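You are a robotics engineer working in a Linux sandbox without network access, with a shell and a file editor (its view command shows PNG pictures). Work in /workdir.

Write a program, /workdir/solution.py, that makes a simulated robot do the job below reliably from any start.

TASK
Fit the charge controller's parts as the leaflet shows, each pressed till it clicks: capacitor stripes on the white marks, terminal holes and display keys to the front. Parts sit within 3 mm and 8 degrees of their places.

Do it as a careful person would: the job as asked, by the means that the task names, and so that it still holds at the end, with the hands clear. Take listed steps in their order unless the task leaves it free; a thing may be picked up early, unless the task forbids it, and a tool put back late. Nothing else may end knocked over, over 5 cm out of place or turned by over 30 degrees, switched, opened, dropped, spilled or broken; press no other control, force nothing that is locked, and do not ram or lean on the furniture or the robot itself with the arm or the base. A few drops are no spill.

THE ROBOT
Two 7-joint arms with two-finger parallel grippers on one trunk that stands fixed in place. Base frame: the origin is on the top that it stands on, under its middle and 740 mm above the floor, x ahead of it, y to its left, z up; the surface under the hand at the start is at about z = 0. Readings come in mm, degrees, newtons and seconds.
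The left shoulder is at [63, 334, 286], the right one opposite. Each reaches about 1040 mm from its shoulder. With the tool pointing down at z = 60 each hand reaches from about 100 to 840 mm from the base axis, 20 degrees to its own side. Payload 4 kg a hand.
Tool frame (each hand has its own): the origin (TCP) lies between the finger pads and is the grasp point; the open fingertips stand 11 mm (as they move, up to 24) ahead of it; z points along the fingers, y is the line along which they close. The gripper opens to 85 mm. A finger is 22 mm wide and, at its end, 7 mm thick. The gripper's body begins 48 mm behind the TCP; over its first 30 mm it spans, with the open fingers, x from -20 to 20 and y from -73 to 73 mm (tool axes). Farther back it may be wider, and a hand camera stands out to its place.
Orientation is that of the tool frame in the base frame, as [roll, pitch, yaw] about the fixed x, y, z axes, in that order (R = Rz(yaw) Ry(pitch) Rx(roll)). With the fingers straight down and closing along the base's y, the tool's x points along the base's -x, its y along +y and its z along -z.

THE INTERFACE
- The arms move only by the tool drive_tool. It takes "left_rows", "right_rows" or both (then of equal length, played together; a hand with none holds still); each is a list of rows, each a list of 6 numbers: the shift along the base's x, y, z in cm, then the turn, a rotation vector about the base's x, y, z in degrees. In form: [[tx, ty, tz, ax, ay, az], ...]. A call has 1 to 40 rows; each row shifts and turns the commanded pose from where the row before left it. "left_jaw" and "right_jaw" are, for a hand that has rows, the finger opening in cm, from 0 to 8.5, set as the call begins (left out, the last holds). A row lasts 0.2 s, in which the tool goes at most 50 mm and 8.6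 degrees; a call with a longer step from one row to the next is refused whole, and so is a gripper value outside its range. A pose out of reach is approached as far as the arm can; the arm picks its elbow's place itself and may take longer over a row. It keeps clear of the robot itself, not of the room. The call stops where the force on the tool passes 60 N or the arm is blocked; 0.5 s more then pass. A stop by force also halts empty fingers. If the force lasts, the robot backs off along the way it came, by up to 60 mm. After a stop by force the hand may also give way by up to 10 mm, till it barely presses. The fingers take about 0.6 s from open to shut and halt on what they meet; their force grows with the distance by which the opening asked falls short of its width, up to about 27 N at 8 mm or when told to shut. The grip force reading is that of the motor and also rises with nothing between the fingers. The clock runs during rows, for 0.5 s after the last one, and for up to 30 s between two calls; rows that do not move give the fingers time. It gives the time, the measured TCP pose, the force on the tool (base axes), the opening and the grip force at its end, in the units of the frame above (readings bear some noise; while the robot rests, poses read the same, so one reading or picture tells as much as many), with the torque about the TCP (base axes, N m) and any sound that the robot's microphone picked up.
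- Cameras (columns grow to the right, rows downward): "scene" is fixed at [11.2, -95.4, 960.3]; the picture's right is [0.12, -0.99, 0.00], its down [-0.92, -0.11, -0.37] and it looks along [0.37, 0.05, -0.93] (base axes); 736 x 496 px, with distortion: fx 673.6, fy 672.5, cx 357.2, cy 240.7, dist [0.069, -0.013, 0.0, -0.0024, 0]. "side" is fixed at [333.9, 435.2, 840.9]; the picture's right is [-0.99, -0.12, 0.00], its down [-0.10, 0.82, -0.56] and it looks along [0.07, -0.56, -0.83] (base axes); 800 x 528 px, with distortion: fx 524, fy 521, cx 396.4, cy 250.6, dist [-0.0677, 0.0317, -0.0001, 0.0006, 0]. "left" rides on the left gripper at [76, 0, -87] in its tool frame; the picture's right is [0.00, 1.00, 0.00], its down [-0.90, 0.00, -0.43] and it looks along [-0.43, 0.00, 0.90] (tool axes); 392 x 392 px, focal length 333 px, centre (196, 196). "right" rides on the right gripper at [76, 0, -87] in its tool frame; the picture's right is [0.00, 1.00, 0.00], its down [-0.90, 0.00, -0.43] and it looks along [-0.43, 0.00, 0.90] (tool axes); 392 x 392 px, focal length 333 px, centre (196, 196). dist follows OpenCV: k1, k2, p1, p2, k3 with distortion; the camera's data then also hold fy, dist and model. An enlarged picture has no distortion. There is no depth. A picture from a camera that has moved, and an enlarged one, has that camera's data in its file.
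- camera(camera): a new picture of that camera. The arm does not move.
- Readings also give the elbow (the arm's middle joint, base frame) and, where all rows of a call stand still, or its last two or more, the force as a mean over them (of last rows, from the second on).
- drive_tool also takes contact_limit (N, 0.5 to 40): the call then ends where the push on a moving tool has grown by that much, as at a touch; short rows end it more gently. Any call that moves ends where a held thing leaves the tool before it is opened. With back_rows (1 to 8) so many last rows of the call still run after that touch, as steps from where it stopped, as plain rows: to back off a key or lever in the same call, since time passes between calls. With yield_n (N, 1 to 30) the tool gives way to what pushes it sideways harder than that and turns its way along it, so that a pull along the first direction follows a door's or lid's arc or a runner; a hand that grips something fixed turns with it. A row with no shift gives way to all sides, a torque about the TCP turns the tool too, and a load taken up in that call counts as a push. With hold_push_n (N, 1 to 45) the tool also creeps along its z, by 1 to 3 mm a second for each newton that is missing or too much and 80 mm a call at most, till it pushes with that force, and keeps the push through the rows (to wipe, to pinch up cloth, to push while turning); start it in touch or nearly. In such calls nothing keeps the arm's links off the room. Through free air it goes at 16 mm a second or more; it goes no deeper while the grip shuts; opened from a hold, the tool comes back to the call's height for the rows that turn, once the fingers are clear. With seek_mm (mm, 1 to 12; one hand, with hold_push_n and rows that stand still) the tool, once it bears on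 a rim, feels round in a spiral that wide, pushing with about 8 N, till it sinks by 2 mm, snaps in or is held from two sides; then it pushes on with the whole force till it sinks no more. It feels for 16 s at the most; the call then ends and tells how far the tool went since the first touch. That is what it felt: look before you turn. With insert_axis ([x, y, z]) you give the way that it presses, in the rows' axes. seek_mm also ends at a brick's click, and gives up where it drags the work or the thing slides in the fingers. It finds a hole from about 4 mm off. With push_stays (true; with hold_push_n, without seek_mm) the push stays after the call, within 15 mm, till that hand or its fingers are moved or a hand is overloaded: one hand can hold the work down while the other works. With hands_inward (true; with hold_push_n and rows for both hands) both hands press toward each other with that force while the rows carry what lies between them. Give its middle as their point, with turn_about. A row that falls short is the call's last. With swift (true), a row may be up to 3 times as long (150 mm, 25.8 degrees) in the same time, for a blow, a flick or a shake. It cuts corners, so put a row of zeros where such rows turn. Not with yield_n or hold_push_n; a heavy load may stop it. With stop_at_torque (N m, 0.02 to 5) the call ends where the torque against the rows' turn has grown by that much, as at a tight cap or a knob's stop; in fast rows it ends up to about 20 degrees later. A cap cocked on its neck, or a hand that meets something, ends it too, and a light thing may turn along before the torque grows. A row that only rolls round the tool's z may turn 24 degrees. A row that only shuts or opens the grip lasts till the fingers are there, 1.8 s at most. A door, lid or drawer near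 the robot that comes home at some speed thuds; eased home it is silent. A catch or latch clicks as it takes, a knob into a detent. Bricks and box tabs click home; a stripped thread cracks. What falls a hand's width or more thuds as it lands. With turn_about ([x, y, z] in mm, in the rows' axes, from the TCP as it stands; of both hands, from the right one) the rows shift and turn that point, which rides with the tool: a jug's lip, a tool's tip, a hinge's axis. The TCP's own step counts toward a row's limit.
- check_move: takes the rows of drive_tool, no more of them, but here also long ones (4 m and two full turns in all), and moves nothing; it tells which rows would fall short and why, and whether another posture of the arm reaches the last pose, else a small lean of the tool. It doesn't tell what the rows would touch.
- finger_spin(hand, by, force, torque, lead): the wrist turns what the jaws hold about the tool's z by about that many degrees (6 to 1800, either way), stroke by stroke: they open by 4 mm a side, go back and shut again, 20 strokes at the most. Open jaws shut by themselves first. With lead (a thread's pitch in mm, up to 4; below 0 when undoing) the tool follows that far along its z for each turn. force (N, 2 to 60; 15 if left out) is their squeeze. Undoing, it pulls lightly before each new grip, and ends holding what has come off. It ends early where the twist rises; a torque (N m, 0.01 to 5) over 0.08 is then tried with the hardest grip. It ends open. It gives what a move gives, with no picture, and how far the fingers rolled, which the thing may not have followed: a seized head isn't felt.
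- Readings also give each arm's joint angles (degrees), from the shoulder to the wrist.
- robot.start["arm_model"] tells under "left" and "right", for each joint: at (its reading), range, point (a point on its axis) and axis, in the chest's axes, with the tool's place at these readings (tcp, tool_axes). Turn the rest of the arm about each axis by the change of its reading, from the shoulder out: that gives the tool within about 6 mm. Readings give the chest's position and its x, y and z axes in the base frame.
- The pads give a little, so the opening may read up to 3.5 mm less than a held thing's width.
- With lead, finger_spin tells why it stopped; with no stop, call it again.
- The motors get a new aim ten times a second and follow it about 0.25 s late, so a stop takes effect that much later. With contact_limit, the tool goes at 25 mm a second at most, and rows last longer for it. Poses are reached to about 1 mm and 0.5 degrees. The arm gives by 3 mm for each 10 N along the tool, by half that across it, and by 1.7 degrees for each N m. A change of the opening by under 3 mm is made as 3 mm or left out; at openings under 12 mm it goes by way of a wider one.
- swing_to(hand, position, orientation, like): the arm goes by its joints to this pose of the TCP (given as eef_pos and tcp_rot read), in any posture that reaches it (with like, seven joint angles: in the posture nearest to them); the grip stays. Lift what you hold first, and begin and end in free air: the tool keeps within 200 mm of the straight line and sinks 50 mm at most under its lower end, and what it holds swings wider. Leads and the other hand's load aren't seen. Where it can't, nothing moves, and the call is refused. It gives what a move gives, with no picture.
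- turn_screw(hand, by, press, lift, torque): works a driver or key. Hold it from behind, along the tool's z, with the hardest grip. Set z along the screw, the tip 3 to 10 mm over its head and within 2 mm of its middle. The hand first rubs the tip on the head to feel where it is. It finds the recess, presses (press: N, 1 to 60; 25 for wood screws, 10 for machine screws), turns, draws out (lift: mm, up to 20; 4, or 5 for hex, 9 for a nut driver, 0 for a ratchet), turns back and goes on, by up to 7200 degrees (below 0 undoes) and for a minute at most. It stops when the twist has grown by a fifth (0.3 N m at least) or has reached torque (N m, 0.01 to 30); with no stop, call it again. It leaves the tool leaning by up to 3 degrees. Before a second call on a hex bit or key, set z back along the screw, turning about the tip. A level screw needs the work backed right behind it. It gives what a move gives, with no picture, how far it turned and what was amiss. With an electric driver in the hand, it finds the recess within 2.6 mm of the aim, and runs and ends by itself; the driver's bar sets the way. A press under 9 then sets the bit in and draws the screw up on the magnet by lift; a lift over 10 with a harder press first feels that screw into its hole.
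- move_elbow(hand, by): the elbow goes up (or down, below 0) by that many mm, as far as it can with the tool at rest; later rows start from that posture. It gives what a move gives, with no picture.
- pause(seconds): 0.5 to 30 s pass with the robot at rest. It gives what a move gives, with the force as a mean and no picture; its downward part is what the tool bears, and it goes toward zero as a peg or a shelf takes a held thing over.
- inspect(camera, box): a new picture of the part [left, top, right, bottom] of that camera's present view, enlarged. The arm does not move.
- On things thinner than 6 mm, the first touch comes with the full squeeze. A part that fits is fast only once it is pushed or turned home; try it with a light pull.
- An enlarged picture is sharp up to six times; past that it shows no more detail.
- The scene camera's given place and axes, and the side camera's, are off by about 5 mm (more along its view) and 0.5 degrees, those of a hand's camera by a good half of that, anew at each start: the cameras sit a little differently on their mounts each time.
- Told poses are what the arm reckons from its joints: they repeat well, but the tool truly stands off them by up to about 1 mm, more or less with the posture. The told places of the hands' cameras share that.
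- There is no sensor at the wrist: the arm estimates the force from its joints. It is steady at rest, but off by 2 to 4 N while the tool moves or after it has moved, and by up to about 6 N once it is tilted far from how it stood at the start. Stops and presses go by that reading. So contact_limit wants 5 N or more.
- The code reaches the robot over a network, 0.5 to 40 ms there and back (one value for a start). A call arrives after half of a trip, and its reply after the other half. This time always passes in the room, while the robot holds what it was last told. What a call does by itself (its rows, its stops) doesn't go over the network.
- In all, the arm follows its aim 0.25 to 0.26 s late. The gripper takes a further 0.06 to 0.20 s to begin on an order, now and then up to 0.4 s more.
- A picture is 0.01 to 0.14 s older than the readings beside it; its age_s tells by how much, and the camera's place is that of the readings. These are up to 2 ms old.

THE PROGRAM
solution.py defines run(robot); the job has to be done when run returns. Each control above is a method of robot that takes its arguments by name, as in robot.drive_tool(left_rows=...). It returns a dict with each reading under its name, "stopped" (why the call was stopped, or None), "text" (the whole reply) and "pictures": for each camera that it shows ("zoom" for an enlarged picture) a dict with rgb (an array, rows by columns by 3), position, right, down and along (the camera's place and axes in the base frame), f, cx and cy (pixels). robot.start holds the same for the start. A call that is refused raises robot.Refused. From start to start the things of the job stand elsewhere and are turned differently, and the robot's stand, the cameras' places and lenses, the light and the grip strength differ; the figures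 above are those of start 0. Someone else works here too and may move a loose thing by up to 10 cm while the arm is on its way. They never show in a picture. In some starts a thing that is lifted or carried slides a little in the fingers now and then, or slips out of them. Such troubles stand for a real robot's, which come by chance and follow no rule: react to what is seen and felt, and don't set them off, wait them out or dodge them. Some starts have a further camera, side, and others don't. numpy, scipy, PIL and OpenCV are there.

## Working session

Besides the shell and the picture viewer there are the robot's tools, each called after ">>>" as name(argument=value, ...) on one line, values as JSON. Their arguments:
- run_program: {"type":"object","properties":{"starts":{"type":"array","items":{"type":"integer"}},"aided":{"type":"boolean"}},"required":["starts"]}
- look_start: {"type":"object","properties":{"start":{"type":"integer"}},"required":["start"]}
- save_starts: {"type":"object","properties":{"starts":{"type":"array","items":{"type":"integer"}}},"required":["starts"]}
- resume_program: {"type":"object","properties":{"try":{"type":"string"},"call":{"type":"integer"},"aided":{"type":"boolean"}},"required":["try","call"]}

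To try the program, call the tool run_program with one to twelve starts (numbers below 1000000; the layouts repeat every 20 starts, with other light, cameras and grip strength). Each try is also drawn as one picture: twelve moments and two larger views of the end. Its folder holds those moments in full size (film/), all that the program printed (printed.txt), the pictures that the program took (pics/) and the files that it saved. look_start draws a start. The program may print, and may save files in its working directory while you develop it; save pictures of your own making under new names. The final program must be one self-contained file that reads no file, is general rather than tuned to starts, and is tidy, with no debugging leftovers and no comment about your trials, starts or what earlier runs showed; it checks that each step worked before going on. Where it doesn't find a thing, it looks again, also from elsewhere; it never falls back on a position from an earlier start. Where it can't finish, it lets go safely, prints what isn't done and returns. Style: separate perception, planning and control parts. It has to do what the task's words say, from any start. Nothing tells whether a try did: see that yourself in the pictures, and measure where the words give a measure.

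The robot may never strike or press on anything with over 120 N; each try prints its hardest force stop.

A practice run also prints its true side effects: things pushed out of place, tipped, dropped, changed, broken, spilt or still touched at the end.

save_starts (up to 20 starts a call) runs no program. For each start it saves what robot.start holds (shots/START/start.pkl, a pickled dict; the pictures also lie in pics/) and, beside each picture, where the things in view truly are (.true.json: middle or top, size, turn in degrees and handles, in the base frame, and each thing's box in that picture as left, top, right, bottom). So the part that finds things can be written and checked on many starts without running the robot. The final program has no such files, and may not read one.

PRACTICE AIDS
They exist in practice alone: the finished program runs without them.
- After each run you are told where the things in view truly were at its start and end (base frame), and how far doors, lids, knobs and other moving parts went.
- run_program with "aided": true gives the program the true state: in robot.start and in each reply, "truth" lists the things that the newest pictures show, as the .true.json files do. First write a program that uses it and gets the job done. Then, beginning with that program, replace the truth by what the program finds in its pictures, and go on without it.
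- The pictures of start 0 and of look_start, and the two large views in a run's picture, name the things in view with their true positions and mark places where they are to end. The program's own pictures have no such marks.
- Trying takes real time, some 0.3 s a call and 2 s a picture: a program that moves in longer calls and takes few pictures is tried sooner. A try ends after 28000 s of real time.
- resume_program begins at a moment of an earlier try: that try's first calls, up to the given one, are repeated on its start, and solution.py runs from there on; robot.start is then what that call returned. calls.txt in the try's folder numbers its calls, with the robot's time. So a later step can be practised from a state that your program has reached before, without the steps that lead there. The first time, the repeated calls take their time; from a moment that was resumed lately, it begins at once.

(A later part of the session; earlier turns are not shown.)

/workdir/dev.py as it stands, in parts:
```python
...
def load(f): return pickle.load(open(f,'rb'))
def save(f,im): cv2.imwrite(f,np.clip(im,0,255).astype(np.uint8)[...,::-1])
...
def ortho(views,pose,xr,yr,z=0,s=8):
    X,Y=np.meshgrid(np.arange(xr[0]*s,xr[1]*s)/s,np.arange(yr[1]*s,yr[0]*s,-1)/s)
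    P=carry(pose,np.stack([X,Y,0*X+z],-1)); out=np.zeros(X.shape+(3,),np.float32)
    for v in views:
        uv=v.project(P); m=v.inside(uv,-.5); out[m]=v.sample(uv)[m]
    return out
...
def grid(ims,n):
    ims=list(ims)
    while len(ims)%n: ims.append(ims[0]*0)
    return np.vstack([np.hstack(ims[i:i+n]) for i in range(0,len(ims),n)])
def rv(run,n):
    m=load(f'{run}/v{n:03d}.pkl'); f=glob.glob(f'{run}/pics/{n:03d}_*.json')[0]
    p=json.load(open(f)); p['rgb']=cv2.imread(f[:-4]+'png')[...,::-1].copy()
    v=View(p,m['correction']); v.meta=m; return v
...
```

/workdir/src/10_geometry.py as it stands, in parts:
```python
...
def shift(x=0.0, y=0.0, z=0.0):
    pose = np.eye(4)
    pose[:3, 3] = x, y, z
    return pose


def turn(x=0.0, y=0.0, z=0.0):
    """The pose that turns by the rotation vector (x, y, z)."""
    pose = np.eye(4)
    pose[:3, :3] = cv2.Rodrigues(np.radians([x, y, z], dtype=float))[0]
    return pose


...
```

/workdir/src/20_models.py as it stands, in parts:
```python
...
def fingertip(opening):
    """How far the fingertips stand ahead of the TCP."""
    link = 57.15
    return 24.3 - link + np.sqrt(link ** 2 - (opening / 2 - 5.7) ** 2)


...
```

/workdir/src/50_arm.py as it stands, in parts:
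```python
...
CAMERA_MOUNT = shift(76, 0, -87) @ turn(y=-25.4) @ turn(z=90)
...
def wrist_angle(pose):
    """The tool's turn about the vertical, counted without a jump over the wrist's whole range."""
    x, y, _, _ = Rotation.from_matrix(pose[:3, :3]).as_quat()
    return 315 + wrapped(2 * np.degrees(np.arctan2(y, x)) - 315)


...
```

```bash
cd /workdir && cat src/50_arm.py dbg.py exp1.py dev.py t6.py
```

```text
# ==========================================================================
# Control
# ==========================================================================

CAMERA_MOUNT = shift(76, 0, -87) @ turn(y=-25.4) @ turn(z=90)


def tool_pose(position, angle, pitch=0.0):
    """Fingers down, the tool's x (the camera's side) towards `angle`; at a pitch of 25 the camera looks straight down."""
    return shift(*position) @ turn(z=angle) @ turn(x=180) @ turn(y=pitch)


def looking_at(point, distance, angle, pitch=0.0):
    """The tool's pose at which its camera has `point` in the middle of the picture."""
    camera = tool_pose((0, 0, 0), angle, pitch) @ CAMERA_MOUNT
    return tool_pose(np.asarray(point) - carry(camera, (0, 0, distance)), angle, pitch)


def wrist_angle(pose):
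    """The tool's turn about the vertical, counted without a jump over the wrist's whole range."""
    x, y, _, _ = Rotation.from_matrix(pose[:3, :3]).as_quat()
    return 315 + wrapped(2 * np.degrees(np.arctan2(y, x)) - 315)


def path(start, end, step):
    """Poses along the straight way from one to the other, the wrist turning within its range."""
    swing = wrist_angle(end) - wrist_angle(start)
    tilt = rotation_vector(inverse(turn(z=swing) @ start) @ end)
    way = end[:3, 3] - start[:3, 3]
    count = int(np.ceil(max(np.linalg.norm(way) / step, np.hypot(swing, np.linalg.norm(tilt)) / 8.0, 1)))
    poses = []
    for part in np.arange(1, count + 1) / count:
        pose = turn(z=swing * part) @ start @ turn(*tilt * part)
        pose[:3, 3] = start[:3, 3] + way * part
        poses.append(pose)
    return poses


class Arm:
    """One arm with its gripper and its camera."""

    def __init__(self, robot, side):
        self.robot, self.side, self.reply = robot, side, robot.start
        self.aim = self.pose
        self.correction = np.eye(4)

    def reading(self, name):
        return np.array(self.reply[f"{self.side}_{name}"], float)

    @property
    def pose(self):
        pose = shift(*self.reading("eef_pos"))
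        pose[:3, :3] = Rotation.from_euler("xyz", self.reading("tcp_rot"), degrees=True).as_matrix()
        return pose

    @property
    def opening(self):
        return float(self.reading("opening"))

    def fingers(self):
        return gripper_shape(self.opening), self.pose

    def drive(self, rows, jaw=None, **options):
        options[f"{self.side}_rows"] = [[float(value) for value in row] for row in rows]
        if jaw is not None:
            options[f"{self.side}_jaw"] = float(np.clip(jaw, 0, 85)) / 10
        self.reply = self.robot.drive_tool(**options)
        trace(self, options)
        return self.reply

    def move(self, *targets, jaw=None, step=40.0, rest=2, **options):
        """Goes through the targets. Tells whether it got to the last one."""
        poses = [self.aim]
        for target in targets:
            poses += path(poses[-1], target, step)
        rows = [np.r_[(b[:3, 3] - a[:3, 3]) / 10, rotation_vector(b @ inverse(a))] for a, b in zip(poses, poses[1:])]
        rows += [np.zeros(6)] * rest
        for first in range(0, len(rows), 40):
            if self.drive(rows[first:first + 40], jaw, **options)["stopped"]:
                break
        miss = offset(self.pose, targets[-1])
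        there = not self.reply["stopped"] and np.linalg.norm(miss[:3]) < 1.6 and np.linalg.norm(miss[3:]) < 0.9
        self.aim = targets[-1] if there else self.pose
        return there

    def set_jaw(self, opening):
        self.drive([np.zeros(6)] * 3, opening)

    def look(self, point=None, radius=None):
        """A picture of the hand's camera; with a point, enlarged to the ball of that radius round it."""
        if point is None:
            reply = self.robot.camera(camera=self.side)
        else:
            lens = self.robot.start["pictures"][self.side]
            size = lens["rgb"].shape[0]
            local = carry(inverse(self.pose @ CAMERA_MOUNT @ self.correction), point)
            half = int(np.clip(radius * lens["f"] / local[2], size / 12 + 1, size / 2))
            middle = np.clip(local[:2] / local[2] * lens["f"] + (lens["cx"], lens["cy"]), half, size - half)
            left, top = (int(value) - half for value in middle)
            reply = self.robot.inspect(camera=self.side, box=[left, top, left + 2 * half, top + 2 * half])
        picture, = reply["pictures"].values()
        view = View(picture, self.correction)
        keep(self, view, picture, reply)
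        return view


import pickle
np.set_printoptions(precision=2,suppress=True,linewidth=200)
COUNT=[0,0]
def trace(arm,o):
    r=arm.reply; s=arm.side; COUNT[0]+=1
    ex={k:v for k,v in r.items() if not k.startswith(('left','right','chest')) and k not in('text','pictures','truth','clock','stopped','arm_model')}
    opt={k:v for k,v in o.items() if 'rows' not in k}
    print(f"   #{COUNT[0]} {r['clock']} {s[0]} {r[s+'_eef_pos']} {r[s+'_tcp_rot']} F{r[s+'_force']} op {r[s+'_opening']}/{r[s+'_gripper_force']}",opt or '',r['stopped'] or '',ex or '')
def keep(arm,view,picture,reply):
    COUNT[0]+=1; view.number=COUNT[0]
    pickle.dump(dict(correction=arm.correction,tool=arm.pose,opening=arm.opening,side=arm.side,keys=list(reply)),open(f'v{COUNT[0]:03d}.pkl','wb'))

def run(robot):
    arms={s:Arm(robot,s) for s in('left','right')}
    park={'left':tool_pose((300,320,220),270),'right':tool_pose((300,-350,220),270)}
    v=View(robot.start['pictures']['scene'])
    _,B=locate(v,[(BOARD,np.eye(4))],(330,-50,30),200,np.arange(-135,-44,7.5))
    trays=[locate(v,[(TRAY,np.eye(4))]+[(k.shape,shift(x,yy,0)@turn(z=a)) for k,x,yy,a in PACKING[i]],(330,y,12),200,np.arange(-180,1,7.5))[1] for i,y in enumerate((190,-290))]
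    boards={}; parts=[]
    arms['right'].move(park['right'])
    for i,(s,arm) in enumerate(arms.items()):
        vs=[]
        for ang,pitch,d in((270,25,260),(270,-5,210),(360,10,240),(450,0,210),(450,25,260)):
            arm.move(looking_at(B[:3,3],d,ang,pitch),rest=3); vs.append(arm.look(B[:3,3],125))
        arm.correction,B,sup=calibrate(vs,B); boards[s]=B
        print('CAL',s,offset(np.eye(4),arm.correction),B[:3,3],heading(B),sup, offset(CAMERA_MOUNT,inverse(arm.pose)@vs[-1].told))
        T=trays[i]
        arm.move(looking_at(T[:3,3],260,heading(T),15),rest=3); v=arm.look(T[:3,3],110)
        grp=[(TRAY,np.eye(4))]+[(k.shape,shift(x,yy,0)@turn(z=a)) for k,x,yy,a in PACKING[i]]
        sc,T=search(v,grp,T[:3,3],30,heading(T)+np.arange(-4,4.1,1),1.5)
        whole=Shape([Solid(at@so.pose,so.half,so.colour,so.round,so.bevel,so.weight) for sh,at in grp for so in sh.solids],2.0)
        f=fit_pose([v],whole,T,(3,3,2,.05,.05,2),reaches=(3,2,1,.5)); T=trays[i]=f.pose; print('TRAY',sc,f.support,T[:3,3],heading(T))
        parts+=[[k,s,T@shift(x,yy,0)@turn(z=a),T] for k,x,yy,a in PACKING[i]]
        arm.move(park[s])
    fitted=[]; last=None
    for kind,seat in LEAFLET:
        p=[q for q in parts if q[0] is kind][0]; parts=[q for q in parts if q is not p]
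        _,s,P,T=p; arm=arms[s]; print('=====',kind.name,s)
        if last and last!=s: arms[last].move(park[last])
        last=s
        G=shift(z=kind.tips+fingertip(kind.width))@turn(z=90*kind.lengthwise)@turn(x=180)
        others=[(TRAY,T)]+[(q[0].shape,q[2]) for q in parts]
        arm.move(shift(z=70)@P@G,jaw=kind.width+14)
        mid=lambda P:carry(P,(0,0,kind.height/2))
        v1=arm.look(mid(P),35); f1=fit_pose([v1],kind.shape,P,(3,3,.3,.01,.01,.5 if kind.shape.rounds[0] else 2),others+[arm.fingers()]); print('above',offset(P,f1.pose),f1.support,f1.extent)
        P=f1.pose
        arm.move(P@G,step=20)
        v2=arm.look(mid(P),28); f2=fit_pose([v1,v2],kind.shape,P,(3,3,1,.01,.01,.5 if kind.shape.rounds[0] else 2),others+[arm.fingers()]); print('at',offset(P,f2.pose),f2.support,f2.extent)
        P=f2.pose
        arm.set_jaw(0); held=inverse(arm.pose)@P; print('held',offset(inverse(G),held))
        arm.move(shift(z=12)@P@G,step=4,rest=0)
        B=boards[s]; S=B@shift(*seat)
        arm.move(shift(z=75)@P@G,shift(z=75-(S[2,3]-P[2,3]))@S@G,shift(z=kind.lead+5)@S@G)
        bo=[(k.shape,B@shift(*q)) for k,q in fitted]
        v3=arm.look(); fb=fit_pose([v3],BOARD,B,(1,1,1,.03,.03,.1),bo+[arm.fingers(),(kind.shape,arm.pose@held)],reaches=(1.5,.7,.5)); print('board',offset(B,fb.pose),fb.support,fb.extent)
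        B=fb.pose; S=B@shift(*seat)
        v4=arm.look(mid(arm.pose@held),28); fh=fit_pose([v4],kind.shape,arm.pose@held,(.3,1,.3,.3,.5,.5),bo+[arm.fingers(),(BOARD,B)],reaches=(1.5,.7,.5)); print('hand',offset(arm.pose@held,fh.pose),fh.support,fh.extent)
        held=inverse(arm.pose)@fh.pose
        pickle.dump((kind.name,held,B,v3.number,v4.number),open(f'held{len(fitted)}.pkl','wb'))
        tgt=lambda z:shift(*(S[:3,3]+(0,0,z)-(S@G)[:3,:3]@held[:3,3]))@shift(*-(S@G)[:3,3])@S@G
        arm.move(tgt(kind.lead+2),step=5); print('over',offset(S,arm.pose@held))
        arm.move(tgt(-3),step=2,rest=0,contact_limit=6); print('touch',offset(S,arm.pose@held))
        for N in (10,20,30):
            r=arm.drive([np.zeros(6)]*5,hold_push_n=N); print('push',N,offset(S,arm.pose@held))
            if 'click' in r['text']: print([l for l in r['text'].split('\n') if 'click' in l]); break
        arm.aim=arm.pose
        arm.set_jaw(kind.width+6)
        arm.move(shift(z=60)@arm.pose,step=20)
        v5=arm.look(mid(S),35); f5=fit_pose([v5],kind.shape,S,(.5,.5,3,.3,.3,1),bo+[arm.fingers(),(BOARD,B)]); print('seated',offset(S,f5.pose),f5.support)
        fitted.append((kind,seat))
    arms[last].move(park[last])
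import glob,pickle,sys,json
exec(''.join(open(f).read() for f in sorted(glob.glob('/workdir/src/*.py'))))
np.set_printoptions(precision=2,suppress=True,linewidth=170)
def load(f): return pickle.load(open(f,'rb'))
def save(f,im): cv2.imwrite(f,np.clip(im,0,255).astype(np.uint8)[...,::-1])
HE0={'left':nudge([-0.87,-2.83,1.94,-0.07,-0.05,-0.23]),'right':nudge([1.17,0.69,-5.08,-0.13,-0.16,0])}
def ortho(views,pose,xr,yr,z=0,s=8):
    X,Y=np.meshgrid(np.arange(xr[0]*s,xr[1]*s)/s,np.arange(yr[1]*s,yr[0]*s,-1)/s)
    P=carry(pose,np.stack([X,Y,0*X+z],-1)); out=np.zeros(X.shape+(3,),np.float32)
    for v in views:
        uv=v.project(P); m=v.inside(uv,-.5); out[m]=v.sample(uv)[m]
    return out
def overlay(e,pose,k=3,crop=None,img=None):
    v=e.view; im=cv2.resize(np.clip(v.rgb*1.25,0,255).astype(np.uint8),None,fx=k,fy=k,interpolation=cv2.INTER_CUBIC) if img is None else img
    if len(e.points):
      uv=(v.project(carry(pose,e.points))+.5)*k-.5; m=e.misses(pose); sc=v.focal[0]/np.linalg.norm(pose[:3,3]-v.eye)
      for p,w,x,d in zip(uv,e.weights,e.expected,m):
        if x<.03: continue
        c=(0,255,0) if w>.3*x and abs(d)<max(.35*sc,.8) else (255,0,255)
        cv2.circle(im,tuple(np.round(p*16).astype(int)),14,c,-1,cv2.LINE_AA,4)
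    return im
def crop(im,v,P,r,k,out=300):
    c=(v.project(P)+.5)*k; rr=int(r*k*v.focal[0]/np.linalg.norm(P-v.eye))
    return cv2.resize(cv2.getRectSubPix(im,(2*rr,2*rr),tuple(c)),(out,out),interpolation=cv2.INTER_AREA)
def mosaic(fs,he):
    ps=[load(f) for f in sorted(fs)]; n=max(int(f[-5]) for f in fs)+1
    p=dict(ps[0]); p['rgb']=np.vstack([np.hstack([q['rgb'] for q in ps[i:i+n]]) for i in range(0,len(ps),n)]); return View(p,he)
def grid(ims,n):
    ims=list(ims)
    while len(ims)%n: ims.append(ims[0]*0)
    return np.vstack([np.hstack(ims[i:i+n]) for i in range(0,len(ims),n)])
def rv(run,n):
    m=load(f'{run}/v{n:03d}.pkl'); f=glob.glob(f'{run}/pics/{n:03d}_*.json')[0]
    p=json.load(open(f)); p['rgb']=cv2.imread(f[:-4]+'png')[...,::-1].copy()
    v=View(p,m['correction']); v.meta=m; return v
KINDS={k.name:k for k,_ in LEAFLET}
exec(open('dev.py').read())
run='runs/008_start0'; ims=[]
for i in (0,1,2,3,4,5,7,8,10,11,13,15):
    name,held,B,n3,n4=load(f'{run}/held{i}.pkl'); k=KINDS[name]; v=rv(run,n4); T=v.meta['tool']
    f=fit_pose([v],k.shape,T@held,(.3,1,.3,.3,.5,.5),[(gripper_shape(v.meta['opening']),T),(BOARD,B)],reaches=(.5,))
    print(name,held[:3,3],v.meta['opening'],f.support, v.meta['keys'][:5])
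    ims.append(overlay(f.edges[0],f.pose,1))
save('pics/a.png',grid(ims,4))
```

```bash
cd /workdir && ls runs/008_start0/pics | grep json | tr '\n' ' '; echo; ls runs/008_start0/*.pkl | xargs -n1 basename | tr '\n' ' '; echo; head -50 runs/008_start0/calls.txt | cut -c1-160; cat runs/008_start0/pics/004_zoom.json
```

```text
000_left.json 000_right.json 000_scene.json 000_side.json 004_zoom.json 006_zoom.json 009_zoom.json 011_zoom.json 014_zoom.json 017_zoom.json 021_zoom.json 023_zoom.json 026_zoom.json 028_zoom.json 031_zoom.json 034_zoom.json 037_zoom.json 040_zoom.json 045_right.json 046_zoom.json 056_zoom.json 059_zoom.json 062_zoom.json 067_left.json 068_zoom.json 078_zoom.json 081_zoom.json 084_zoom.json 088_right.json 089_zoom.json 099_zoom.json 102_zoom.json 104_zoom.json 109_right.json 110_zoom.json 119_zoom.json 123_zoom.json 125_zoom.json 130_left.json 131_zoom.json 140_zoom.json 142_zoom.json 144_zoom.json 149_left.json 150_zoom.json 159_zoom.json 161_zoom.json 163_zoom.json 167_left.json 168_zoom.json 177_zoom.json 181_zoom.json 183_zoom.json 187_right.json 188_zoom.json 197_zoom.json 200_zoom.json 203_zoom.json 207_left.json 208_zoom.json 217_zoom.json 219_zoom.json 221_zoom.json 226_left.json 227_zoom.json 236_zoom.json 239_zoom.json 241_zoom.json 245_right.json 246_zoom.json 255_zoom.json 257_zoom.json 259_zoom.json 264_right.json 265_zoom.json 273_zoom.json 275_zoom.json 277_zoom.json 282_right.json 283_zoom.json 291_zoom.json 295_zoom.json 297_zoom.json 301_left.json 302_zoom.json 311_zoom.json 313_zoom.json 315_zoom.json 319_left.json 320_zoom.json 329_zoom.json 332_zoom.json 334_zoom.json 338_right.json 339_zoom.json 348_zoom.json 
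held0.pkl held1.pkl held10.pkl held11.pkl held12.pkl held13.pkl held14.pkl held15.pkl held2.pkl held3.pkl held4.pkl held5.pkl held6.pkl held7.pkl held8.pkl held9.pkl v003.pkl v005.pkl v007.pkl v009.pkl v011.pkl v013.pkl v016.pkl v018.pkl v020.pkl v022.pkl v024.pkl v026.pkl v029.pkl v031.pkl v035.pkl v036.pkl v044.pkl v047.pkl v049.pkl v053.pkl v054.pkl v062.pkl v065.pkl v067.pkl v071.pkl v072.pkl v080.pkl v082.pkl v084.pkl v088.pkl v089.pkl v097.pkl v100.pkl v102.pkl v106.pkl v107.pkl v115.pkl v117.pkl v119.pkl v123.pkl v124.pkl v132.pkl v134.pkl v136.pkl v140.pkl v141.pkl v149.pkl v152.pkl v154.pkl v158.pkl v159.pkl v167.pkl v170.pkl v172.pkl v176.pkl v177.pkl v185.pkl v187.pkl v189.pkl v193.pkl v194.pkl v202.pkl v205.pkl v207.pkl v211.pkl v212.pkl v220.pkl v222.pkl v224.pkl v228.pkl v229.pkl v237.pkl v239.pkl v241.pkl v245.pkl v246.pkl v254.pkl v257.pkl v259.pkl v263.pkl v264.pkl v272.pkl v274.pkl v276.pkl v280.pkl v281.pkl v289.pkl v292.pkl v294.pkl v298.pkl v299.pkl v307.pkl 
1 4.6 s drive_tool
2 8.2 s drive_tool
3 8.2 s inspect
4 10.2 s drive_tool
5 10.2 s inspect
6 13.7 s drive_tool
7 13.7 s inspect
8 17.2 s drive_tool
9 17.3 s inspect
10 19.2 s drive_tool
11 19.2 s inspect
12 27.4 s drive_tool
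13 27.5 s inspect
14 29.8 s drive_tool
15 32.7 s drive_tool
16 32.7 s inspect
17 34.6 s drive_tool
18 34.7 s inspect
19 38.2 s drive_tool
20 38.2 s inspect
21 41.8 s drive_tool
22 41.8 s inspect
23 43.8 s drive_tool
24 43.8 s inspect
25 51.9 s drive_tool
26 51.9 s inspect
27 54.5 s drive_tool
28 56.2 s drive_tool
29 56.2 s inspect
30 57.9 s drive_tool
31 58.0 s inspect
32 59.5 s drive_tool
33 60.7 s drive_tool
34 63.4 s drive_tool
35 63.4 s camera
36 63.5 s inspect
37 64.7 s drive_tool
38 66.2 s drive_tool
39 67.7 s drive_tool
40 69.2 s drive_tool
41 70.7 s drive_tool
42 72.7 s drive_tool
43 74.4 s drive_tool
44 74.4 s inspect
45 77.0 s drive_tool
46 78.9 s drive_tool
47 78.9 s inspect
48 80.7 s drive_tool
49 80.7 s inspect
50 82.3 s drive_tool
{"position": [337.2, -59.2, 289.4], "right": [-1.0, 0.004, 0.0022], "down": [0.004, 0.9999, 0.0117], "along": [-0.0021, 0.0118, -0.9999], "f": 408.1, "cx": 196.0, "cy": 196.0, "age_s": 0.053}
```

View /workdir/start0/pics/000_scene.png

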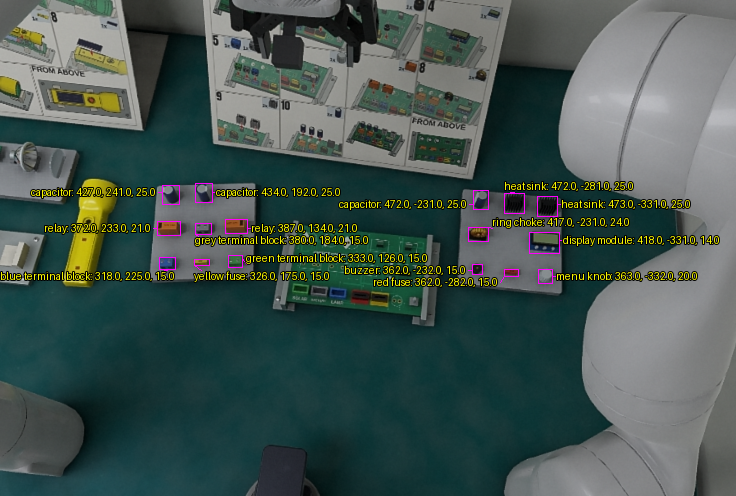

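```bash
cd /workdir && python - <<'E'
s=open('dev.py').read()
s=s.replace("""f=glob.glob(f'{run}/pics/{n:03d}_*.json')[0]""","""f=[q for q in sorted(glob.glob(f'{run}/pics/*.json'),key=lambda q:int(q.split('/')[-1].split('_')[0])) if '/000_' not in q][sorted(int(q.split('/v')[-1][:-4]) for q in glob.glob(f'{run}/v*.pkl')).index(n)]""")
open('dev.py','w').write(s)
E
python t6.py; grep -E "=====|hand|at |above|held" runs/008_start0/printed.txt | head -90
```

```text
red fuse [-1.34  0.42 28.17] 5.2 0.8960815279771995 ['stopped', 'text', '2.88 times; it has an f, cx and cy of its own', 'pictures']
yellow fuse [-0.18  1.78 27.25] 5.2 0.8216604212639045 ['stopped', 'text', '2.72 times; it has an f, cx and cy of its own', 'pictures']
buzzer [-0.06  0.91 26.48] 14.4 0.8690250934166555 ['stopped', 'text', '2.88 times; it has an f, cx and cy of its own', 'pictures']
display module [-0.48 -0.77 25.64] 40.0 0.9000946108997173 ['stopped', 'text', '2.84 times; it has an f, cx and cy of its own', 'pictures']
green terminal block [ 0.06 -0.79 26.53] 13.2 0.22378558508955043 ['stopped', 'text', '2.68 times; it has an f, cx and cy of its own', 'pictures']
grey terminal block [ 0.55  1.   26.99] 12.7 0.41216943868817946 ['stopped', 'text', '2.68 times; it has an f, cx and cy of its own', 'pictures']
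menu knob [-0.49  0.47 28.06] 16.8 0.4592055901630537 ['stopped', 'text', '2.84 times; it has an f, cx and cy of its own', 'pictures']
relay [-0.34  0.57 29.47] 13.2 0.3191689333203834 ['stopped', 'text', '2.68 times; it has an f, cx and cy of its own', 'pictures']
ring choke [ 0.09  0.53 30.79] 9.2 0.8764517922754043 ['stopped', 'text', '2.76 times; it has an f, cx and cy of its own', 'pictures']
heat sink [ 0.02  0.06 31.49] 18.1 0.6720591229520102 ['stopped', 'text', '2.84 times; it has an f, cx and cy of its own', 'pictures']
capacitor [-0.4   0.29 34.67] 18.1 0.20608363269594704 ['stopped', 'text', '2.68 times; it has an f, cx and cy of its own', 'pictures']
capacitor [ 0.6  0.7 33.2] 18.1 0.5235068795603517 ['stopped', 'text', '2.80 times; it has an f, cx and cy of its own', 'pictures']
===== red fuse right
above [ 0.03  0.02 -0.03  0.    0.    0.02] 0.9950835064584339 99.80000000000001
at [-0.32  0.13 -0.74  0.    0.    0.04] 0.9634210898955531 199.60000000000002
held [-1.43 -0.17 -0.76  0.09 -0.21  0.08]
hand [ 0.08 -0.26 -0.19 -0.21  0.   -1.19] 0.8969221643927845 56.8
   #38 66.2 r [294.8, -66.3, 72.3] [-180.0, 0.1, -89.9] F[-1.2, -0.3, 3.2] op 5.2/25.5 {'contact_limit': 6} stopped in row 5 (right hand): the force on the tool changed by as much as was asked; the commanded pose now lies on the row's line, as far along as the tool got {'stopped in row 5 (right hand)': "the force on the tool changed by as much as was asked; the commanded pose now lies on the row's line, as far along as the tool got"}
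===== yellow fuse left
above [ 0.13  0.01 -0.04 -0.    0.   -0.04] 0.9883725989048259 99.80000000000001
at [ 0.05  0.12  0.2  -0.    0.   -0.13] 0.9569436709266094 199.60000000000002
held [-0.03 -0.18 -0.03 -0.31  0.   -0.34]
hand [-0.14 -1.6  -0.01 -0.02 -0.07 -0.51] 0.8416886581291961 54.5
   #56 89.3 l [295.0, -94.2, 72.4] [179.9, -0.1, -89.9] F[-0.9, -0.1, 2.1] op 5.2/24.7 {'contact_limit': 6} stopped in row 5 (left hand): the force on the tool changed by as much as was asked; the commanded pose now lies on the row's line, as far along as the tool got {'stopped in row 5 (left hand)': "the force on the tool changed by as much as was asked; the commanded pose now lies on the row's line, as far along as the tool got"}
===== buzzer right
above [-0.28  0.29 -0.13  0.   -0.   -0.  ] 0.929451653717048 117.93507741803032
at [ 0.02 -0.04  0.16  0.   -0.   -0.01] 0.92359832076168 236.17014305052388
held [ 0.11  0.31 -0.28 -0.   -0.01  0.01]
hand [-0.16 -1.22  0.09  0.08 -0.19  0.02] 0.8726013923537518 86.1218707409203
   #74 112.8 r [294.9, -118.0, 56.6] [180.0, 0.0, -89.9] F[-1.1, 0.7, 3.2] op 14.0/27.0 {'contact_limit': 6} stopped in row 5 (right hand): the force on the tool changed by as much as was asked; the commanded pose now lies on the row's line, as far along as the tool got {'stopped in row 5 (right hand)': "the force on the tool changed by as much as was asked; the commanded pose now lies on the row's line, as far along as the tool got"}
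===== display module right
above [-0.17 -0.19 -0.27  0.   -0.    0.03] 0.8834511736535171 442.9451204277767
at [-0.01  0.05  0.57  0.    0.    0.02] 0.8796436411860992 855.189688607787
held [ 0.03 -0.29  0.4  -0.    0.09  0.08]
hand [-0.8  -0.2  -0.55  0.36 -0.34  0.17] 0.8859397139218042 333.6835470197465
   #91 133.9 r [336.7, -123.3, 69.5] [-179.8, 0.1, 0.5] F[-4.4, -0.8, 2.0] op 40.0/26.3 {'contact_limit': 6} stopped in row 3 (right hand): the force on the tool changed by as much as was asked; the commanded pose now lies on the row's line, as far along as the tool got {'stopped in row 3 (right hand)': "the force on the tool changed by as much as was asked; the commanded pose now lies on the row's line, as far along as the tool got"}
===== green terminal block left
above [-0.07  0.94  0.   -0.    0.   -0.29] 0.9153765245382703 100.03999999999999
at [-0.08  0.06 -0.13 -0.    0.   -0.01] 0.8625523102371581 200.07999999999998
held [ 0.6   0.56  0.27  0.11 -0.1  -0.08]
hand [-0.54  0.23  0.49  0.   -0.13  0.01] 0.22647313751288048 64.95453148529805
   #109 164.2 l [292.4, 20.7, 73.8] [179.7, -0.3, -90.1] F[1.6, -0.9, 0.1] op 13.2/27.1 {'contact_limit': 6} stopped in row 3 (left hand): the force on the tool changed by as much as was asked; the commanded pose now lies on the row's line, as far along as the tool got {'stopped in row 3 (left hand)': "the force on the tool changed by as much as was asked; the commanded pose now lies on the row's line, as far along as the tool got"}
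===== grey terminal block left
above [-0.57 -0.03 -0.01  0.   -0.    0.34] 0.25841590964304595 80.01914690724203
at [ 0.05 -0.03  0.31  0.   -0.   -0.67] 0.27074936456906706 160.21829380780122
held [ 0.73 -0.14  0.1   0.3  -0.2  -0.91]
hand [-0.16 -0.86  0.21  0.01 -0.04 -0.06] 0.41016341197430517 65.08068499228054
   #126 184.9 l [294.8, -5.2, 68.2] [-180.0, 0.2, -90.0] F[0.6, -1.8, 1.4] op 12.7/26.6 {'contact_limit': 6} stopped in row 6 (left hand): the force on the tool changed by as much as was asked; the commanded pose now lies on the row's line, as far along as the tool got {'stopped in row 6 (left hand)': "the force on the tool changed by as much as was asked; the commanded pose now lies on the row's line, as far along as the tool got"}
===== blue terminal block left
above [-1.2  -1.19 -0.17 -0.   -0.   -0.63] 0.941381781702106 100.03999999999999
at [ 0.13  0.08  0.27 -0.   -0.    0.22] 0.9264556092513484 200.07999999999998
held [ 0.56  0.3   0.61 -0.21 -0.2   0.11]
hand [ 0.02 -0.98  0.06  0.02  0.03  0.03] 0.42346523001498115 65.90365003211642
   #143 205.6 l [294.6, -32.8, 67.4] [-179.9, 0.3, -89.9] F[-0.5, 0.2, 1.7] op 12.7/26.9 {'contact_limit': 6} stopped in row 6 (left hand): the force on the tool changed by as much as was asked; the commanded pose now lies on the row's line, as far along as the tool got {'stopped in row 6 (left hand)': "the force on the tool changed by as much as was asked; the commanded pose now lies on the row's line, as far along as the tool got"}
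===== menu knob right
above [-0.35  0.06 -0.01  0.   -0.    0.  ] 0.6120526604361884 80.59097862333884
at [-0.11 -0.12 -0.15 -0.   -0.    0.  ] 0.5672014700066316 175.27184120598292
held [-0.3   0.05 -0.81  0.1   0.19  0.33]
hand [-0.19 -0.52 -0.02  0.02 -0.07  0.  ] 0.4623216025460347 99.24282555036713
   #161 228.9 r [294.6, -141.8, 68.4] [179.8, -0.2, -89.7] F[-1.3, -0.9, 3.7] op 16.8/26.4 {'contact_limit': 6} stopped in row 8 (right hand): the force on the tool changed by as much as was asked; the commanded pose now lies on the row's line, as far along as the tool got {'stopped in row 8 (right hand)': "the force on the tool changed by as much as was asked; the commanded pose now lies on the row's line, as far along as the tool got"}
===== relay left
above [-0.03 -2.05  0.   -0.   -0.   -0.28] 0.9696393007639778 153.6
at [-0.17  0.01  0.07 -0.    0.   -0.  ] 0.8891417230864345 307.2
held [-0.34  0.21 -0.04 -0.31  0.3  -0.57]
hand [ 0.01 -0.77 -0.14  0.04  0.16  0.06] 0.3123354376279124 130.6
   #179 250.9 l [336.2, 11.6, 63.0] [180.0, -0.1, -89.3] F[0.0, -1.0, -0.4] op 13.2/26.8 {'contact_limit': 6} stopped in row 4 (left hand): the force on the tool changed by as much as was asked; the commanded pose now lies on the row's line, as far along as the tool got {'stopped in row 4 (left hand)': "the force on the tool changed by as much as was asked; the commanded pose now lies on the row's line, as far along as the tool got"}
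===== relay left
above [ 0.2   0.23 -0.09  0.    0.    0.38] 0.14264305375502967 153.6
at [-0.22  0.02 -0.36 -0.    0.   -0.23] 0.17862248652930984 307.2
held [-0.45 -0.29 -1.15 -0.09  0.1  -0.14]
hand [-0.25 -1.09  0.3   0.1   0.21 -0.45] 0.7475627198551522 127.6
   #196 278.6 l [337.2, -29.6, 60.7] [179.9, 0.1, -90.1] F[-0.3, 0.7, 1.3] op 12.7/26.5 {'contact_limit': 6} stopped in row 5 (left hand): the force on the tool changed by as much as was asked; the commanded pose now lies on the row's line, as far along as the tool got {'stopped in row 5 (left hand)': "the force on the tool changed by as much as was asked; the commanded pose now lies on the row's line, as far along as the tool got"}
===== ring choke right
above [-0.19  0.29 -0.01 -0.    0.   -0.03] 0.9578502632985194 95.2401900732377
at [-0.15  0.02 -0.26 -0.    0.    0.06] 0.9361702693958586 187.25458917659194
held [ 0.08  0.33 -0.39  0.09 -0.31 -0.03]
hand [ 0.   -0.86 -0.11 -0.    0.06 -0.02] 0.8824033224335255 41.3594066203599
   #214 301.5 r [336.9, -70.5, 60.6] [179.9, 0.3, -89.2] F[-0.8, -0.9, 2.1] op 9.2/26.9 {'contact_limit': 6} stopped in row 5 (right hand): the force on the tool changed by as much as was asked; the commanded pose now lies on the row's line, as far along as the tool got {'stopped in row 5 (right hand)': "the force on the tool changed by as much as was asked; the commanded pose now lies on the row's line, as far along as the tool got"}
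===== heat sink right
above [-0.13 -0.31 -0.05  0.   -0.    0.19] 0.9828339111187623 146.04771537666858
at [-0.13  0.08 -0.37  0.   -0.    0.05] 0.980210268417407 274.71487186876374
held [ 0.35  0.78  0.27 -0.01 -0.11  0.26]
hand [-0.33 -0.83  0.44 -0.25 -0.4  -0.33] 0.6553866606613957 115.35408240116644
   #231 323.3 r [376.5, -84.4, 60.8] [179.8, 0.1, -89.8] F[-0.2, -0.2, 3.1] op 18.1/27.0 {'contact_limit': 6} stopped in row 11 (right hand): the force on the tool changed by as much as was asked; the commanded pose now lies on the row's line, as far along as the tool got {'stopped in row 11 (right hand)': "the force on the tool changed by as much as was asked; the commanded pose now lies on the row's line, as far along as the tool got"}
===== heat sink right
above [-0.14 -0.19 -0.07 -0.    0.    0.18] 0.979192551233301 146.04785559044262
at [ 0.15 -0.06  0.53 -0.    0.   -0.03] 0.9834070774711917 274.7161145568792
held [ 0.81  0.    1.07 -0.01 -0.11  0.08]
hand [ 0.19 -0.58 -0.34 -0.09  0.41 -0.09] 0.8082049544101467 95.9287233125506
   #248 345.1 r [377.3, -124.9, 61.8] [179.6, 0.1, -89.7] F[-1.5, -0.2, 2.5] op 18.1/27.1 {'contact_limit': 6} stopped in row 11 (right hand): the force on the tool changed by as much as was asked; the commanded pose now lies on the row's line, as far along as the tool got {'stopped in row 11 (right hand)': "the force on the tool changed by as much as was asked; the commanded pose now lies on the row's line, as far along as the tool got"}
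===== capacitor left
above [-0.34 -2.21 -0.16  0.   -0.   -0.03] 0.8930644408393718 146.24
at [ 0.17  0.07  0.47  0.   -0.   -0.09] 0.8241444843934345 291.08000000000004
held [-0.44  0.65 -0.39  0.09 -0.2   0.21]
hand [ 0.03 -0.94 -0.07  0.02  0.08 -0.  ] 0.1969994346378066 120.84
   #266 367.3 l [376.7, 18.6, 65.6] [180.0, -0.4, -89.9] F[1.0, -0.8, 1.7] op 18.1/26.6 {'contact_limit': 6} stopped in row 4 (left hand): the force on the tool changed by as much as was asked; the commanded pose now lies on the row's line, as far along as the tool got {'stopped in row 4 (left hand)': "the force on the tool changed by as much as was asked; the commanded pose now lies on the row's line, as far along as the tool got"}
===== capacitor left
above [ 0.47  2.7  -0.02 -0.   -0.    0.04] 0.4498865146841771 146.24
at [ 0.01 -0.02 -0.13 -0.   -0.    0.1 ] 0.8128295967625366 291.08000000000004
held [ 0.04  0.12 -0.15  0.   -0.3   0.16]
hand [-0.12 -1.43  0.   -0.18 -0.24 -0.  ] 0.5144038713817902 109.94000000000001
   #283 395.0 l [377.1, -12.3, 65.2] [180.0, 0.0, -89.9] F[0.2, -0.1, 1.6] op 18.1/26.7 {'contact_limit': 6} stopped in row 5 (left hand): the force on the tool changed by as much as was asked; the commanded pose now lies on the row's line, as far along as the tool got {'stopped in row 5 (left hand)': "the force on the tool changed by as much as was asked; the commanded pose now lies on the row's line, as far along as the tool got"}
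```

View /workdir/pics/a.png

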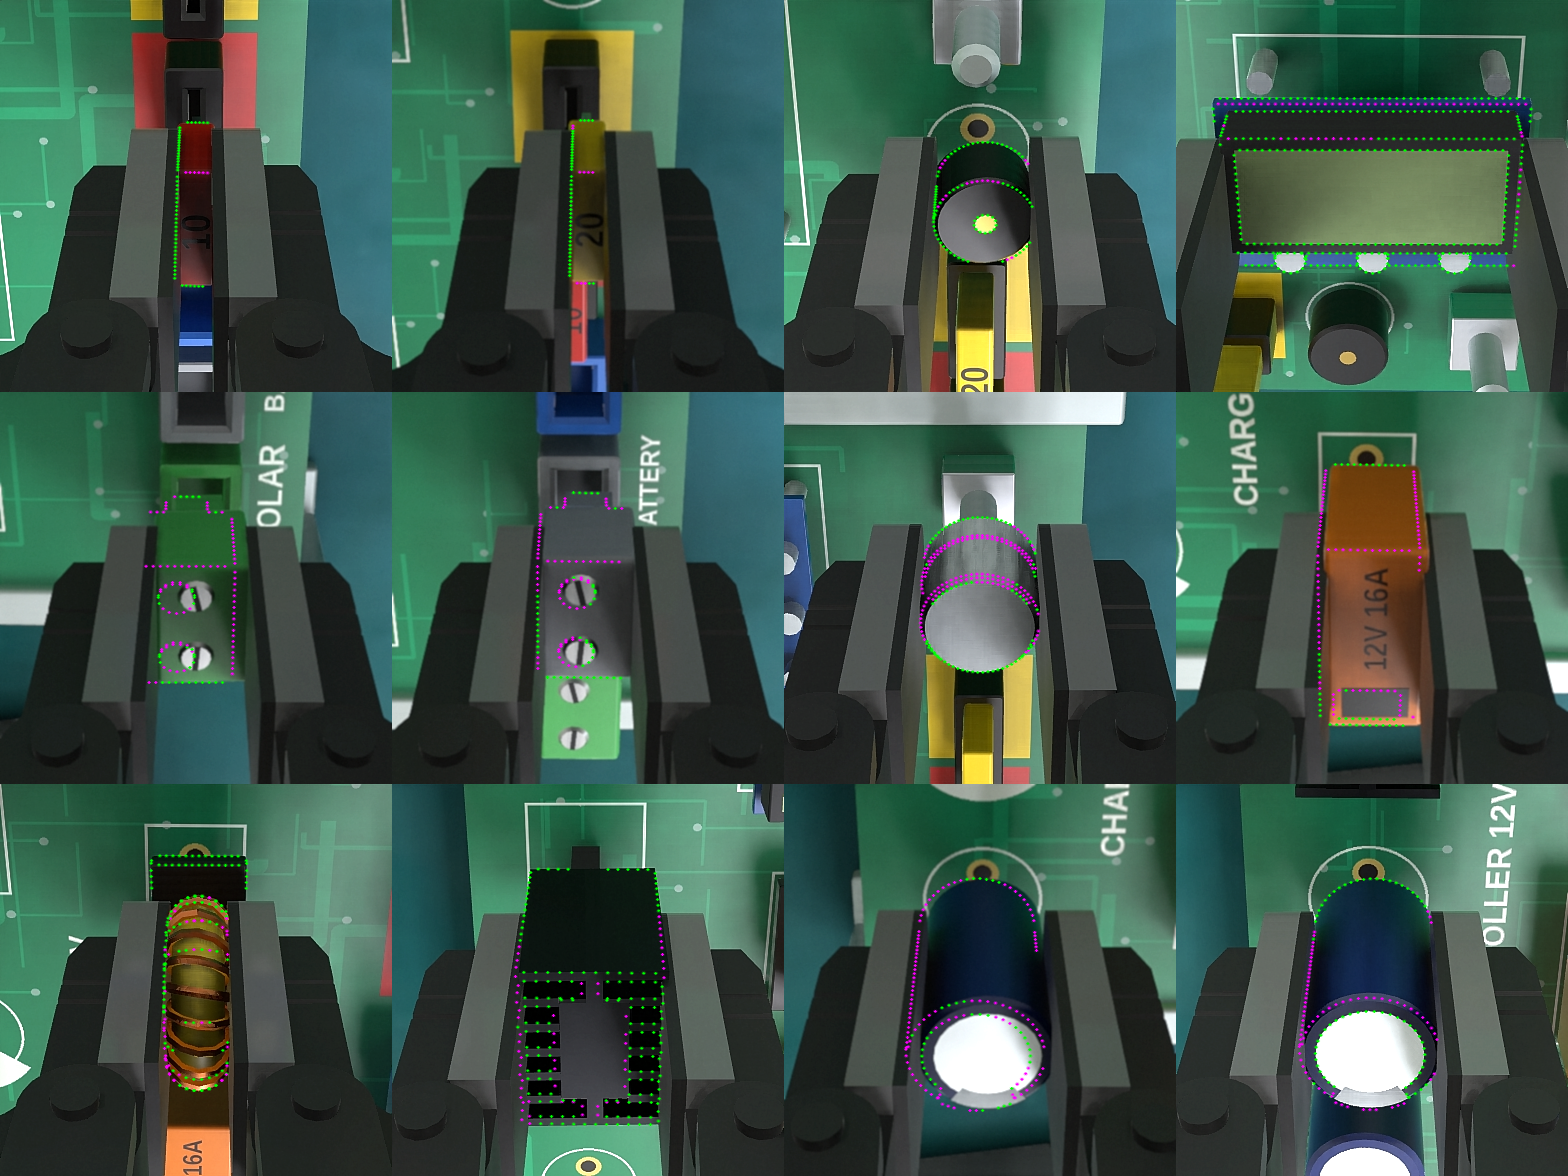

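```bash
cd /workdir && cat > t7.py <<'E'
exec(open('dev.py').read())
run='runs/008_start0'; ims=[]
ns=sorted(int(q.split('/v')[-1][:-4]) for q in glob.glob(f'{run}/v*.pkl'))
for n in (29,31,36,47,49,54,100,102,107):
    v=rv(run,n); T=v.meta['tool']; op=v.meta['opening']
    # ortho onto plane x=11 of tool
    P=T@shift(x=11)@turn(y=90)@turn(z=90)
    im=ortho([v],P,(-30,30),(-15,30),0,8)
    im=np.clip(im*1.5,0,255).astype(np.uint8).copy()
    for y in (-op/2,0,op/2): cv2.line(im,(int((y+30)*8),0),(int((y+30)*8),30),(255,0,0),1)
    r=int((30-fingertip(op))*8); cv2.line(im,(0,r),(100,r),(255,255,0),1)
    cv2.putText(im,f"{n} {v.meta['side']} {op}",(5,350),0,.6,(255,255,0))
    ims.append(im)
save('pics/a.png',grid(ims,3))
E
python t7.py
```

```text
(no output)
```

View /workdir/pics/a.png

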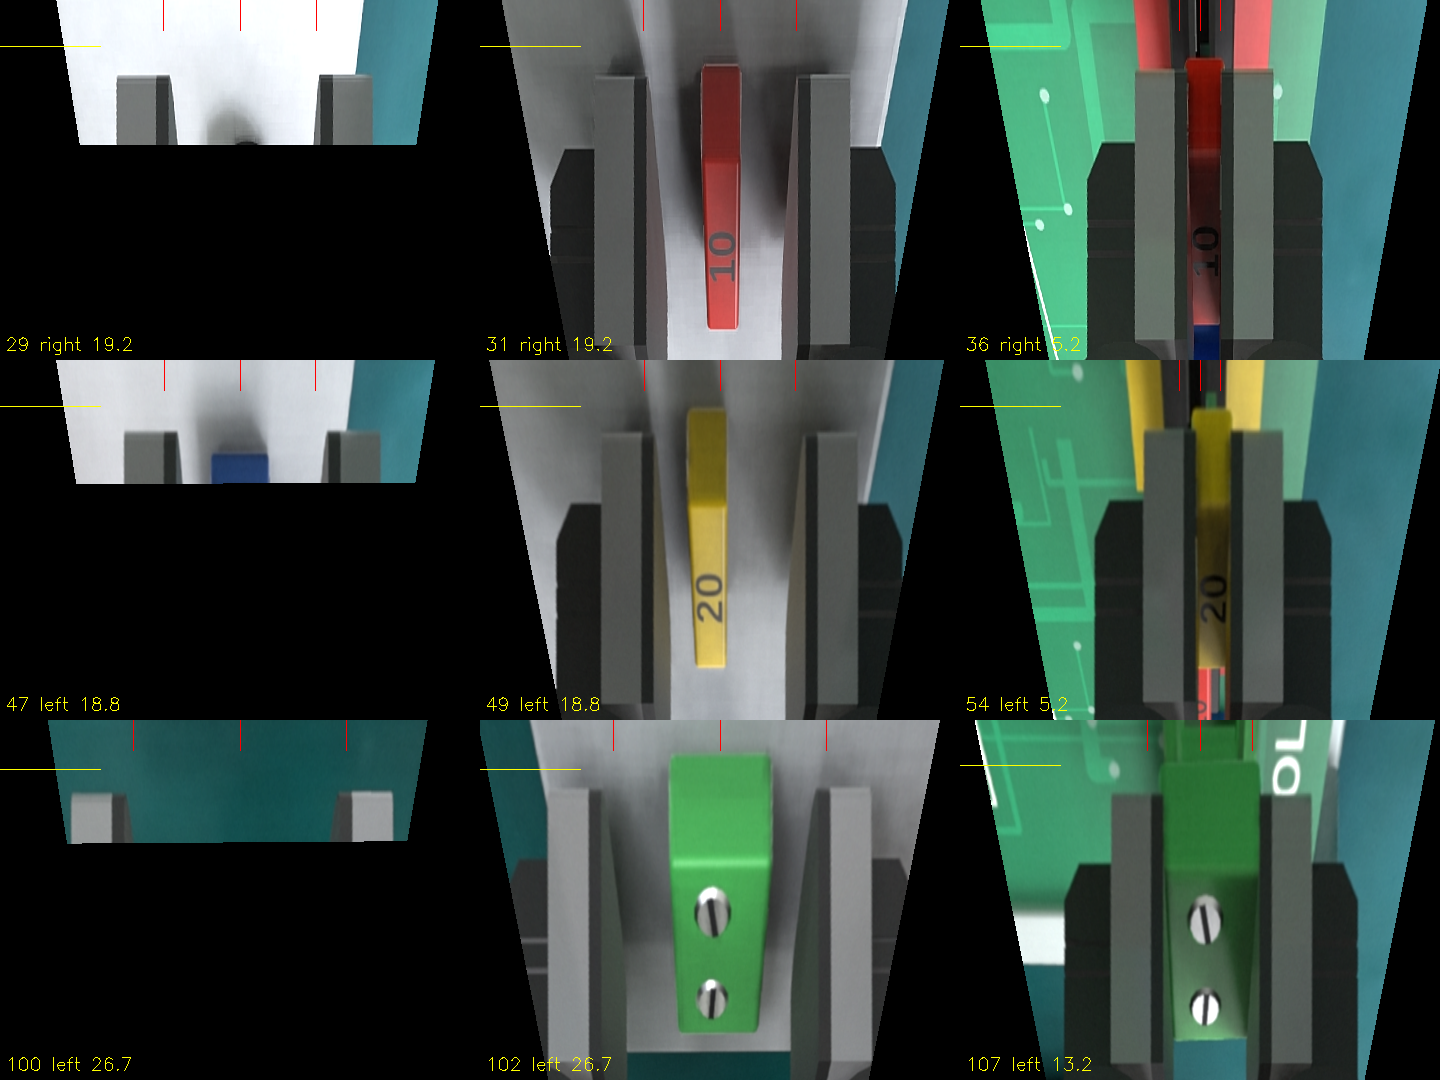

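```bash
cd /workdir && cat > t7.py <<'E'
exec(open('dev.py').read())
run='runs/008_start0'; ims=[]
ns=sorted(int(q.split('/v')[-1][:-4]) for q in glob.glob(f'{run}/v*.pkl'))
for n in ns[:40]:
    m=load(f'{run}/v{n:03d}.pkl'); v=rv(run,n); T=v.meta['tool']
    nom=T@CAMERA_MOUNT
    print(n,m['side'],T[:3,3],round(wrist_angle(T)),'base diff',v.told[:3,3]-nom[:3,3],'tool diff',T[:3,:3].T@(v.told[:3,3]-nom[:3,3]))
E
python t7.py
```

```text
3 left [338.9 -26.6 179.1] 270 base diff [-1.74  0.09 -0.5 ] tool diff [-0.29  1.74  0.42]
5 left [338.5 -79.5 131. ] 270 base diff [-1.2   0.11 -0.83] tool diff [-0.04  1.2   0.84]
7 left [342.2 -56.8 162.3] 360 base diff [-0.84  0.4  -0.58] tool diff [-0.93 -0.4   0.42]
9 left [338.5 -42.4 132.1] 450 base diff [-1.16  0.45 -0.43] tool diff [ 0.45 -1.16  0.43]
11 left [338.4 -86.8 178.5] 450 base diff [-1.55  0.99 -0.37] tool diff [ 0.74 -1.55  0.75]
13 left [380.8 190.7 163.3] 279 base diff [-1.47 -0.35 -0.69] tool diff [-0.07  1.51  0.7 ]
16 right [335.2 -27.6 178. ] 270 base diff [-0.45  0.41 -1.27] tool diff [-0.91  0.45  0.98]
18 right [335.5 -81.6 130.4] 270 base diff [-0.54  0.95 -1.69] tool diff [-0.81  0.55  1.76]
20 right [339.9 -58.3 161.5] 360 base diff [-0.24  0.89 -1.58] tool diff [-0.51 -0.9   1.51]
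22 right [335.9 -44.  131.6] 450 base diff [-0.53  1.35 -1.57] tool diff [ 1.35 -0.54  1.56]
24 right [336.  -88.4 178.3] 450 base diff [-0.59  1.18 -1.82] tool diff [ 0.3  -0.59  2.15]
26 right [ 421.1 -274.9  164. ] 272 base diff [-0.19  0.54 -1.63] tool diff [-0.94  0.18  1.43]
29 right [ 362.3 -281.6  108.3] 271 base diff [-0.63  0.34 -1.67] tool diff [-0.35  0.62  1.67]
31 right [ 362.  -282.4   38.3] 271 base diff [-0.15  0.6  -1.63] tool diff [-0.59  0.14  1.64]
35 right [294.3 -65.5  78.2] 270 base diff [-0.43  0.25 -1.97] tool diff [-0.25  0.43  1.97]
36 right [294.3 -65.5  78.2] 270 base diff [-0.43  0.25 -1.97] tool diff [-0.25  0.43  1.97]
44 right [295.5 -66.9 116.1] 270 base diff [-0.58  0.5  -2.1 ] tool diff [-0.5   0.58  2.1 ]
47 left [323.2 174.9 108.8] 279 base diff [-1.41 -0.13 -0.7 ] tool diff [-0.08  1.42  0.7 ]
49 left [322.7 174.9  39. ] 279 base diff [-1.01 -0.03 -0.7 ] tool diff [-0.12  1.01  0.7 ]
53 left [292.6 -93.3  78.2] 270 base diff [-1.38 -0.15 -0.43] tool diff [0.15 1.38 0.44]
54 left [292.6 -93.3  78.2] 270 base diff [-1.38 -0.15 -0.43] tool diff [0.15 1.38 0.44]
62 left [295.3 -93.9 111.7] 271 base diff [-1.05 -0.35 -0.7 ] tool diff [0.34 1.05 0.7 ]
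65 right [ 361.1 -231.3  107.1] 270 base diff [-0.51  0.45 -1.67] tool diff [-0.45  0.51  1.67]
67 right [ 360.9 -230.8   37.5] 271 base diff [-0.6  0.8 -1.6] tool diff [-0.8   0.59  1.6 ]
71 right [ 294.  -117.5   63.9] 271 base diff [-0.6  0.4 -1.6] tool diff [-0.4   0.59  1.6 ]
72 right [ 294.  -117.5   63.9] 271 base diff [-0.6  0.4 -1.6] tool diff [-0.4   0.59  1.6 ]
80 right [ 294.9 -117.8  104.3] 270 base diff [-0.43  0.65 -1.77] tool diff [-0.65  0.43  1.77]
82 right [ 417.9 -330.1  106.6] 361 base diff [-0.34  0.92 -1.87] tool diff [-0.33 -0.93  1.87]
84 right [ 417.2 -330.2   36.4] 361 base diff [-0.49  1.05 -1.6 ] tool diff [-0.48 -1.06  1.6 ]
88 right [ 336.6 -122.7   73.5] 360 base diff [-0.3   0.94 -1.8 ] tool diff [-0.29 -0.94  1.8 ]
89 right [ 336.6 -122.7   73.5] 360 base diff [-0.3   0.84 -1.8 ] tool diff [-0.29 -0.84  1.8 ]
97 right [ 337.4 -123.5  111.3] 360 base diff [-0.4   1.04 -1.5 ] tool diff [-0.39 -1.04  1.5 ]
100 left [330.  125.9 109.5] 458 base diff [-0.97  0.33 -0.7 ] tool diff [ 0.47 -0.91  0.7 ]
102 left [330.6 124.9  38.4] 458 base diff [-1.27  0.63 -0.7 ] tool diff [ 0.82 -1.16  0.7 ]
106 left [294.8  19.4  79. ] 270 base diff [-1.28  0.35 -0.8 ] tool diff [-0.36  1.28  0.8 ]
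107 left [294.8  19.4  79. ] 270 base diff [-1.18  0.25 -0.8 ] tool diff [-0.26  1.18  0.8 ]
115 left [292.5  20.6 120.6] 270 base diff [-0.89  0.09 -0.53] tool diff [-0.09  0.89  0.53]
117 left [378.5 184.5 109.4] 279 base diff [-1.32  0.08 -0.53] tool diff [-0.28  1.29  0.54]
119 left [378.8 184.7  39. ] 279 base diff [-1.28 -0.17 -0.43] tool diff [-0.03  1.29  0.44]
123 left [293.7  -6.2  79.5] 270 base diff [-1.4   0.   -0.53] tool diff [-0.    1.4   0.53]
```

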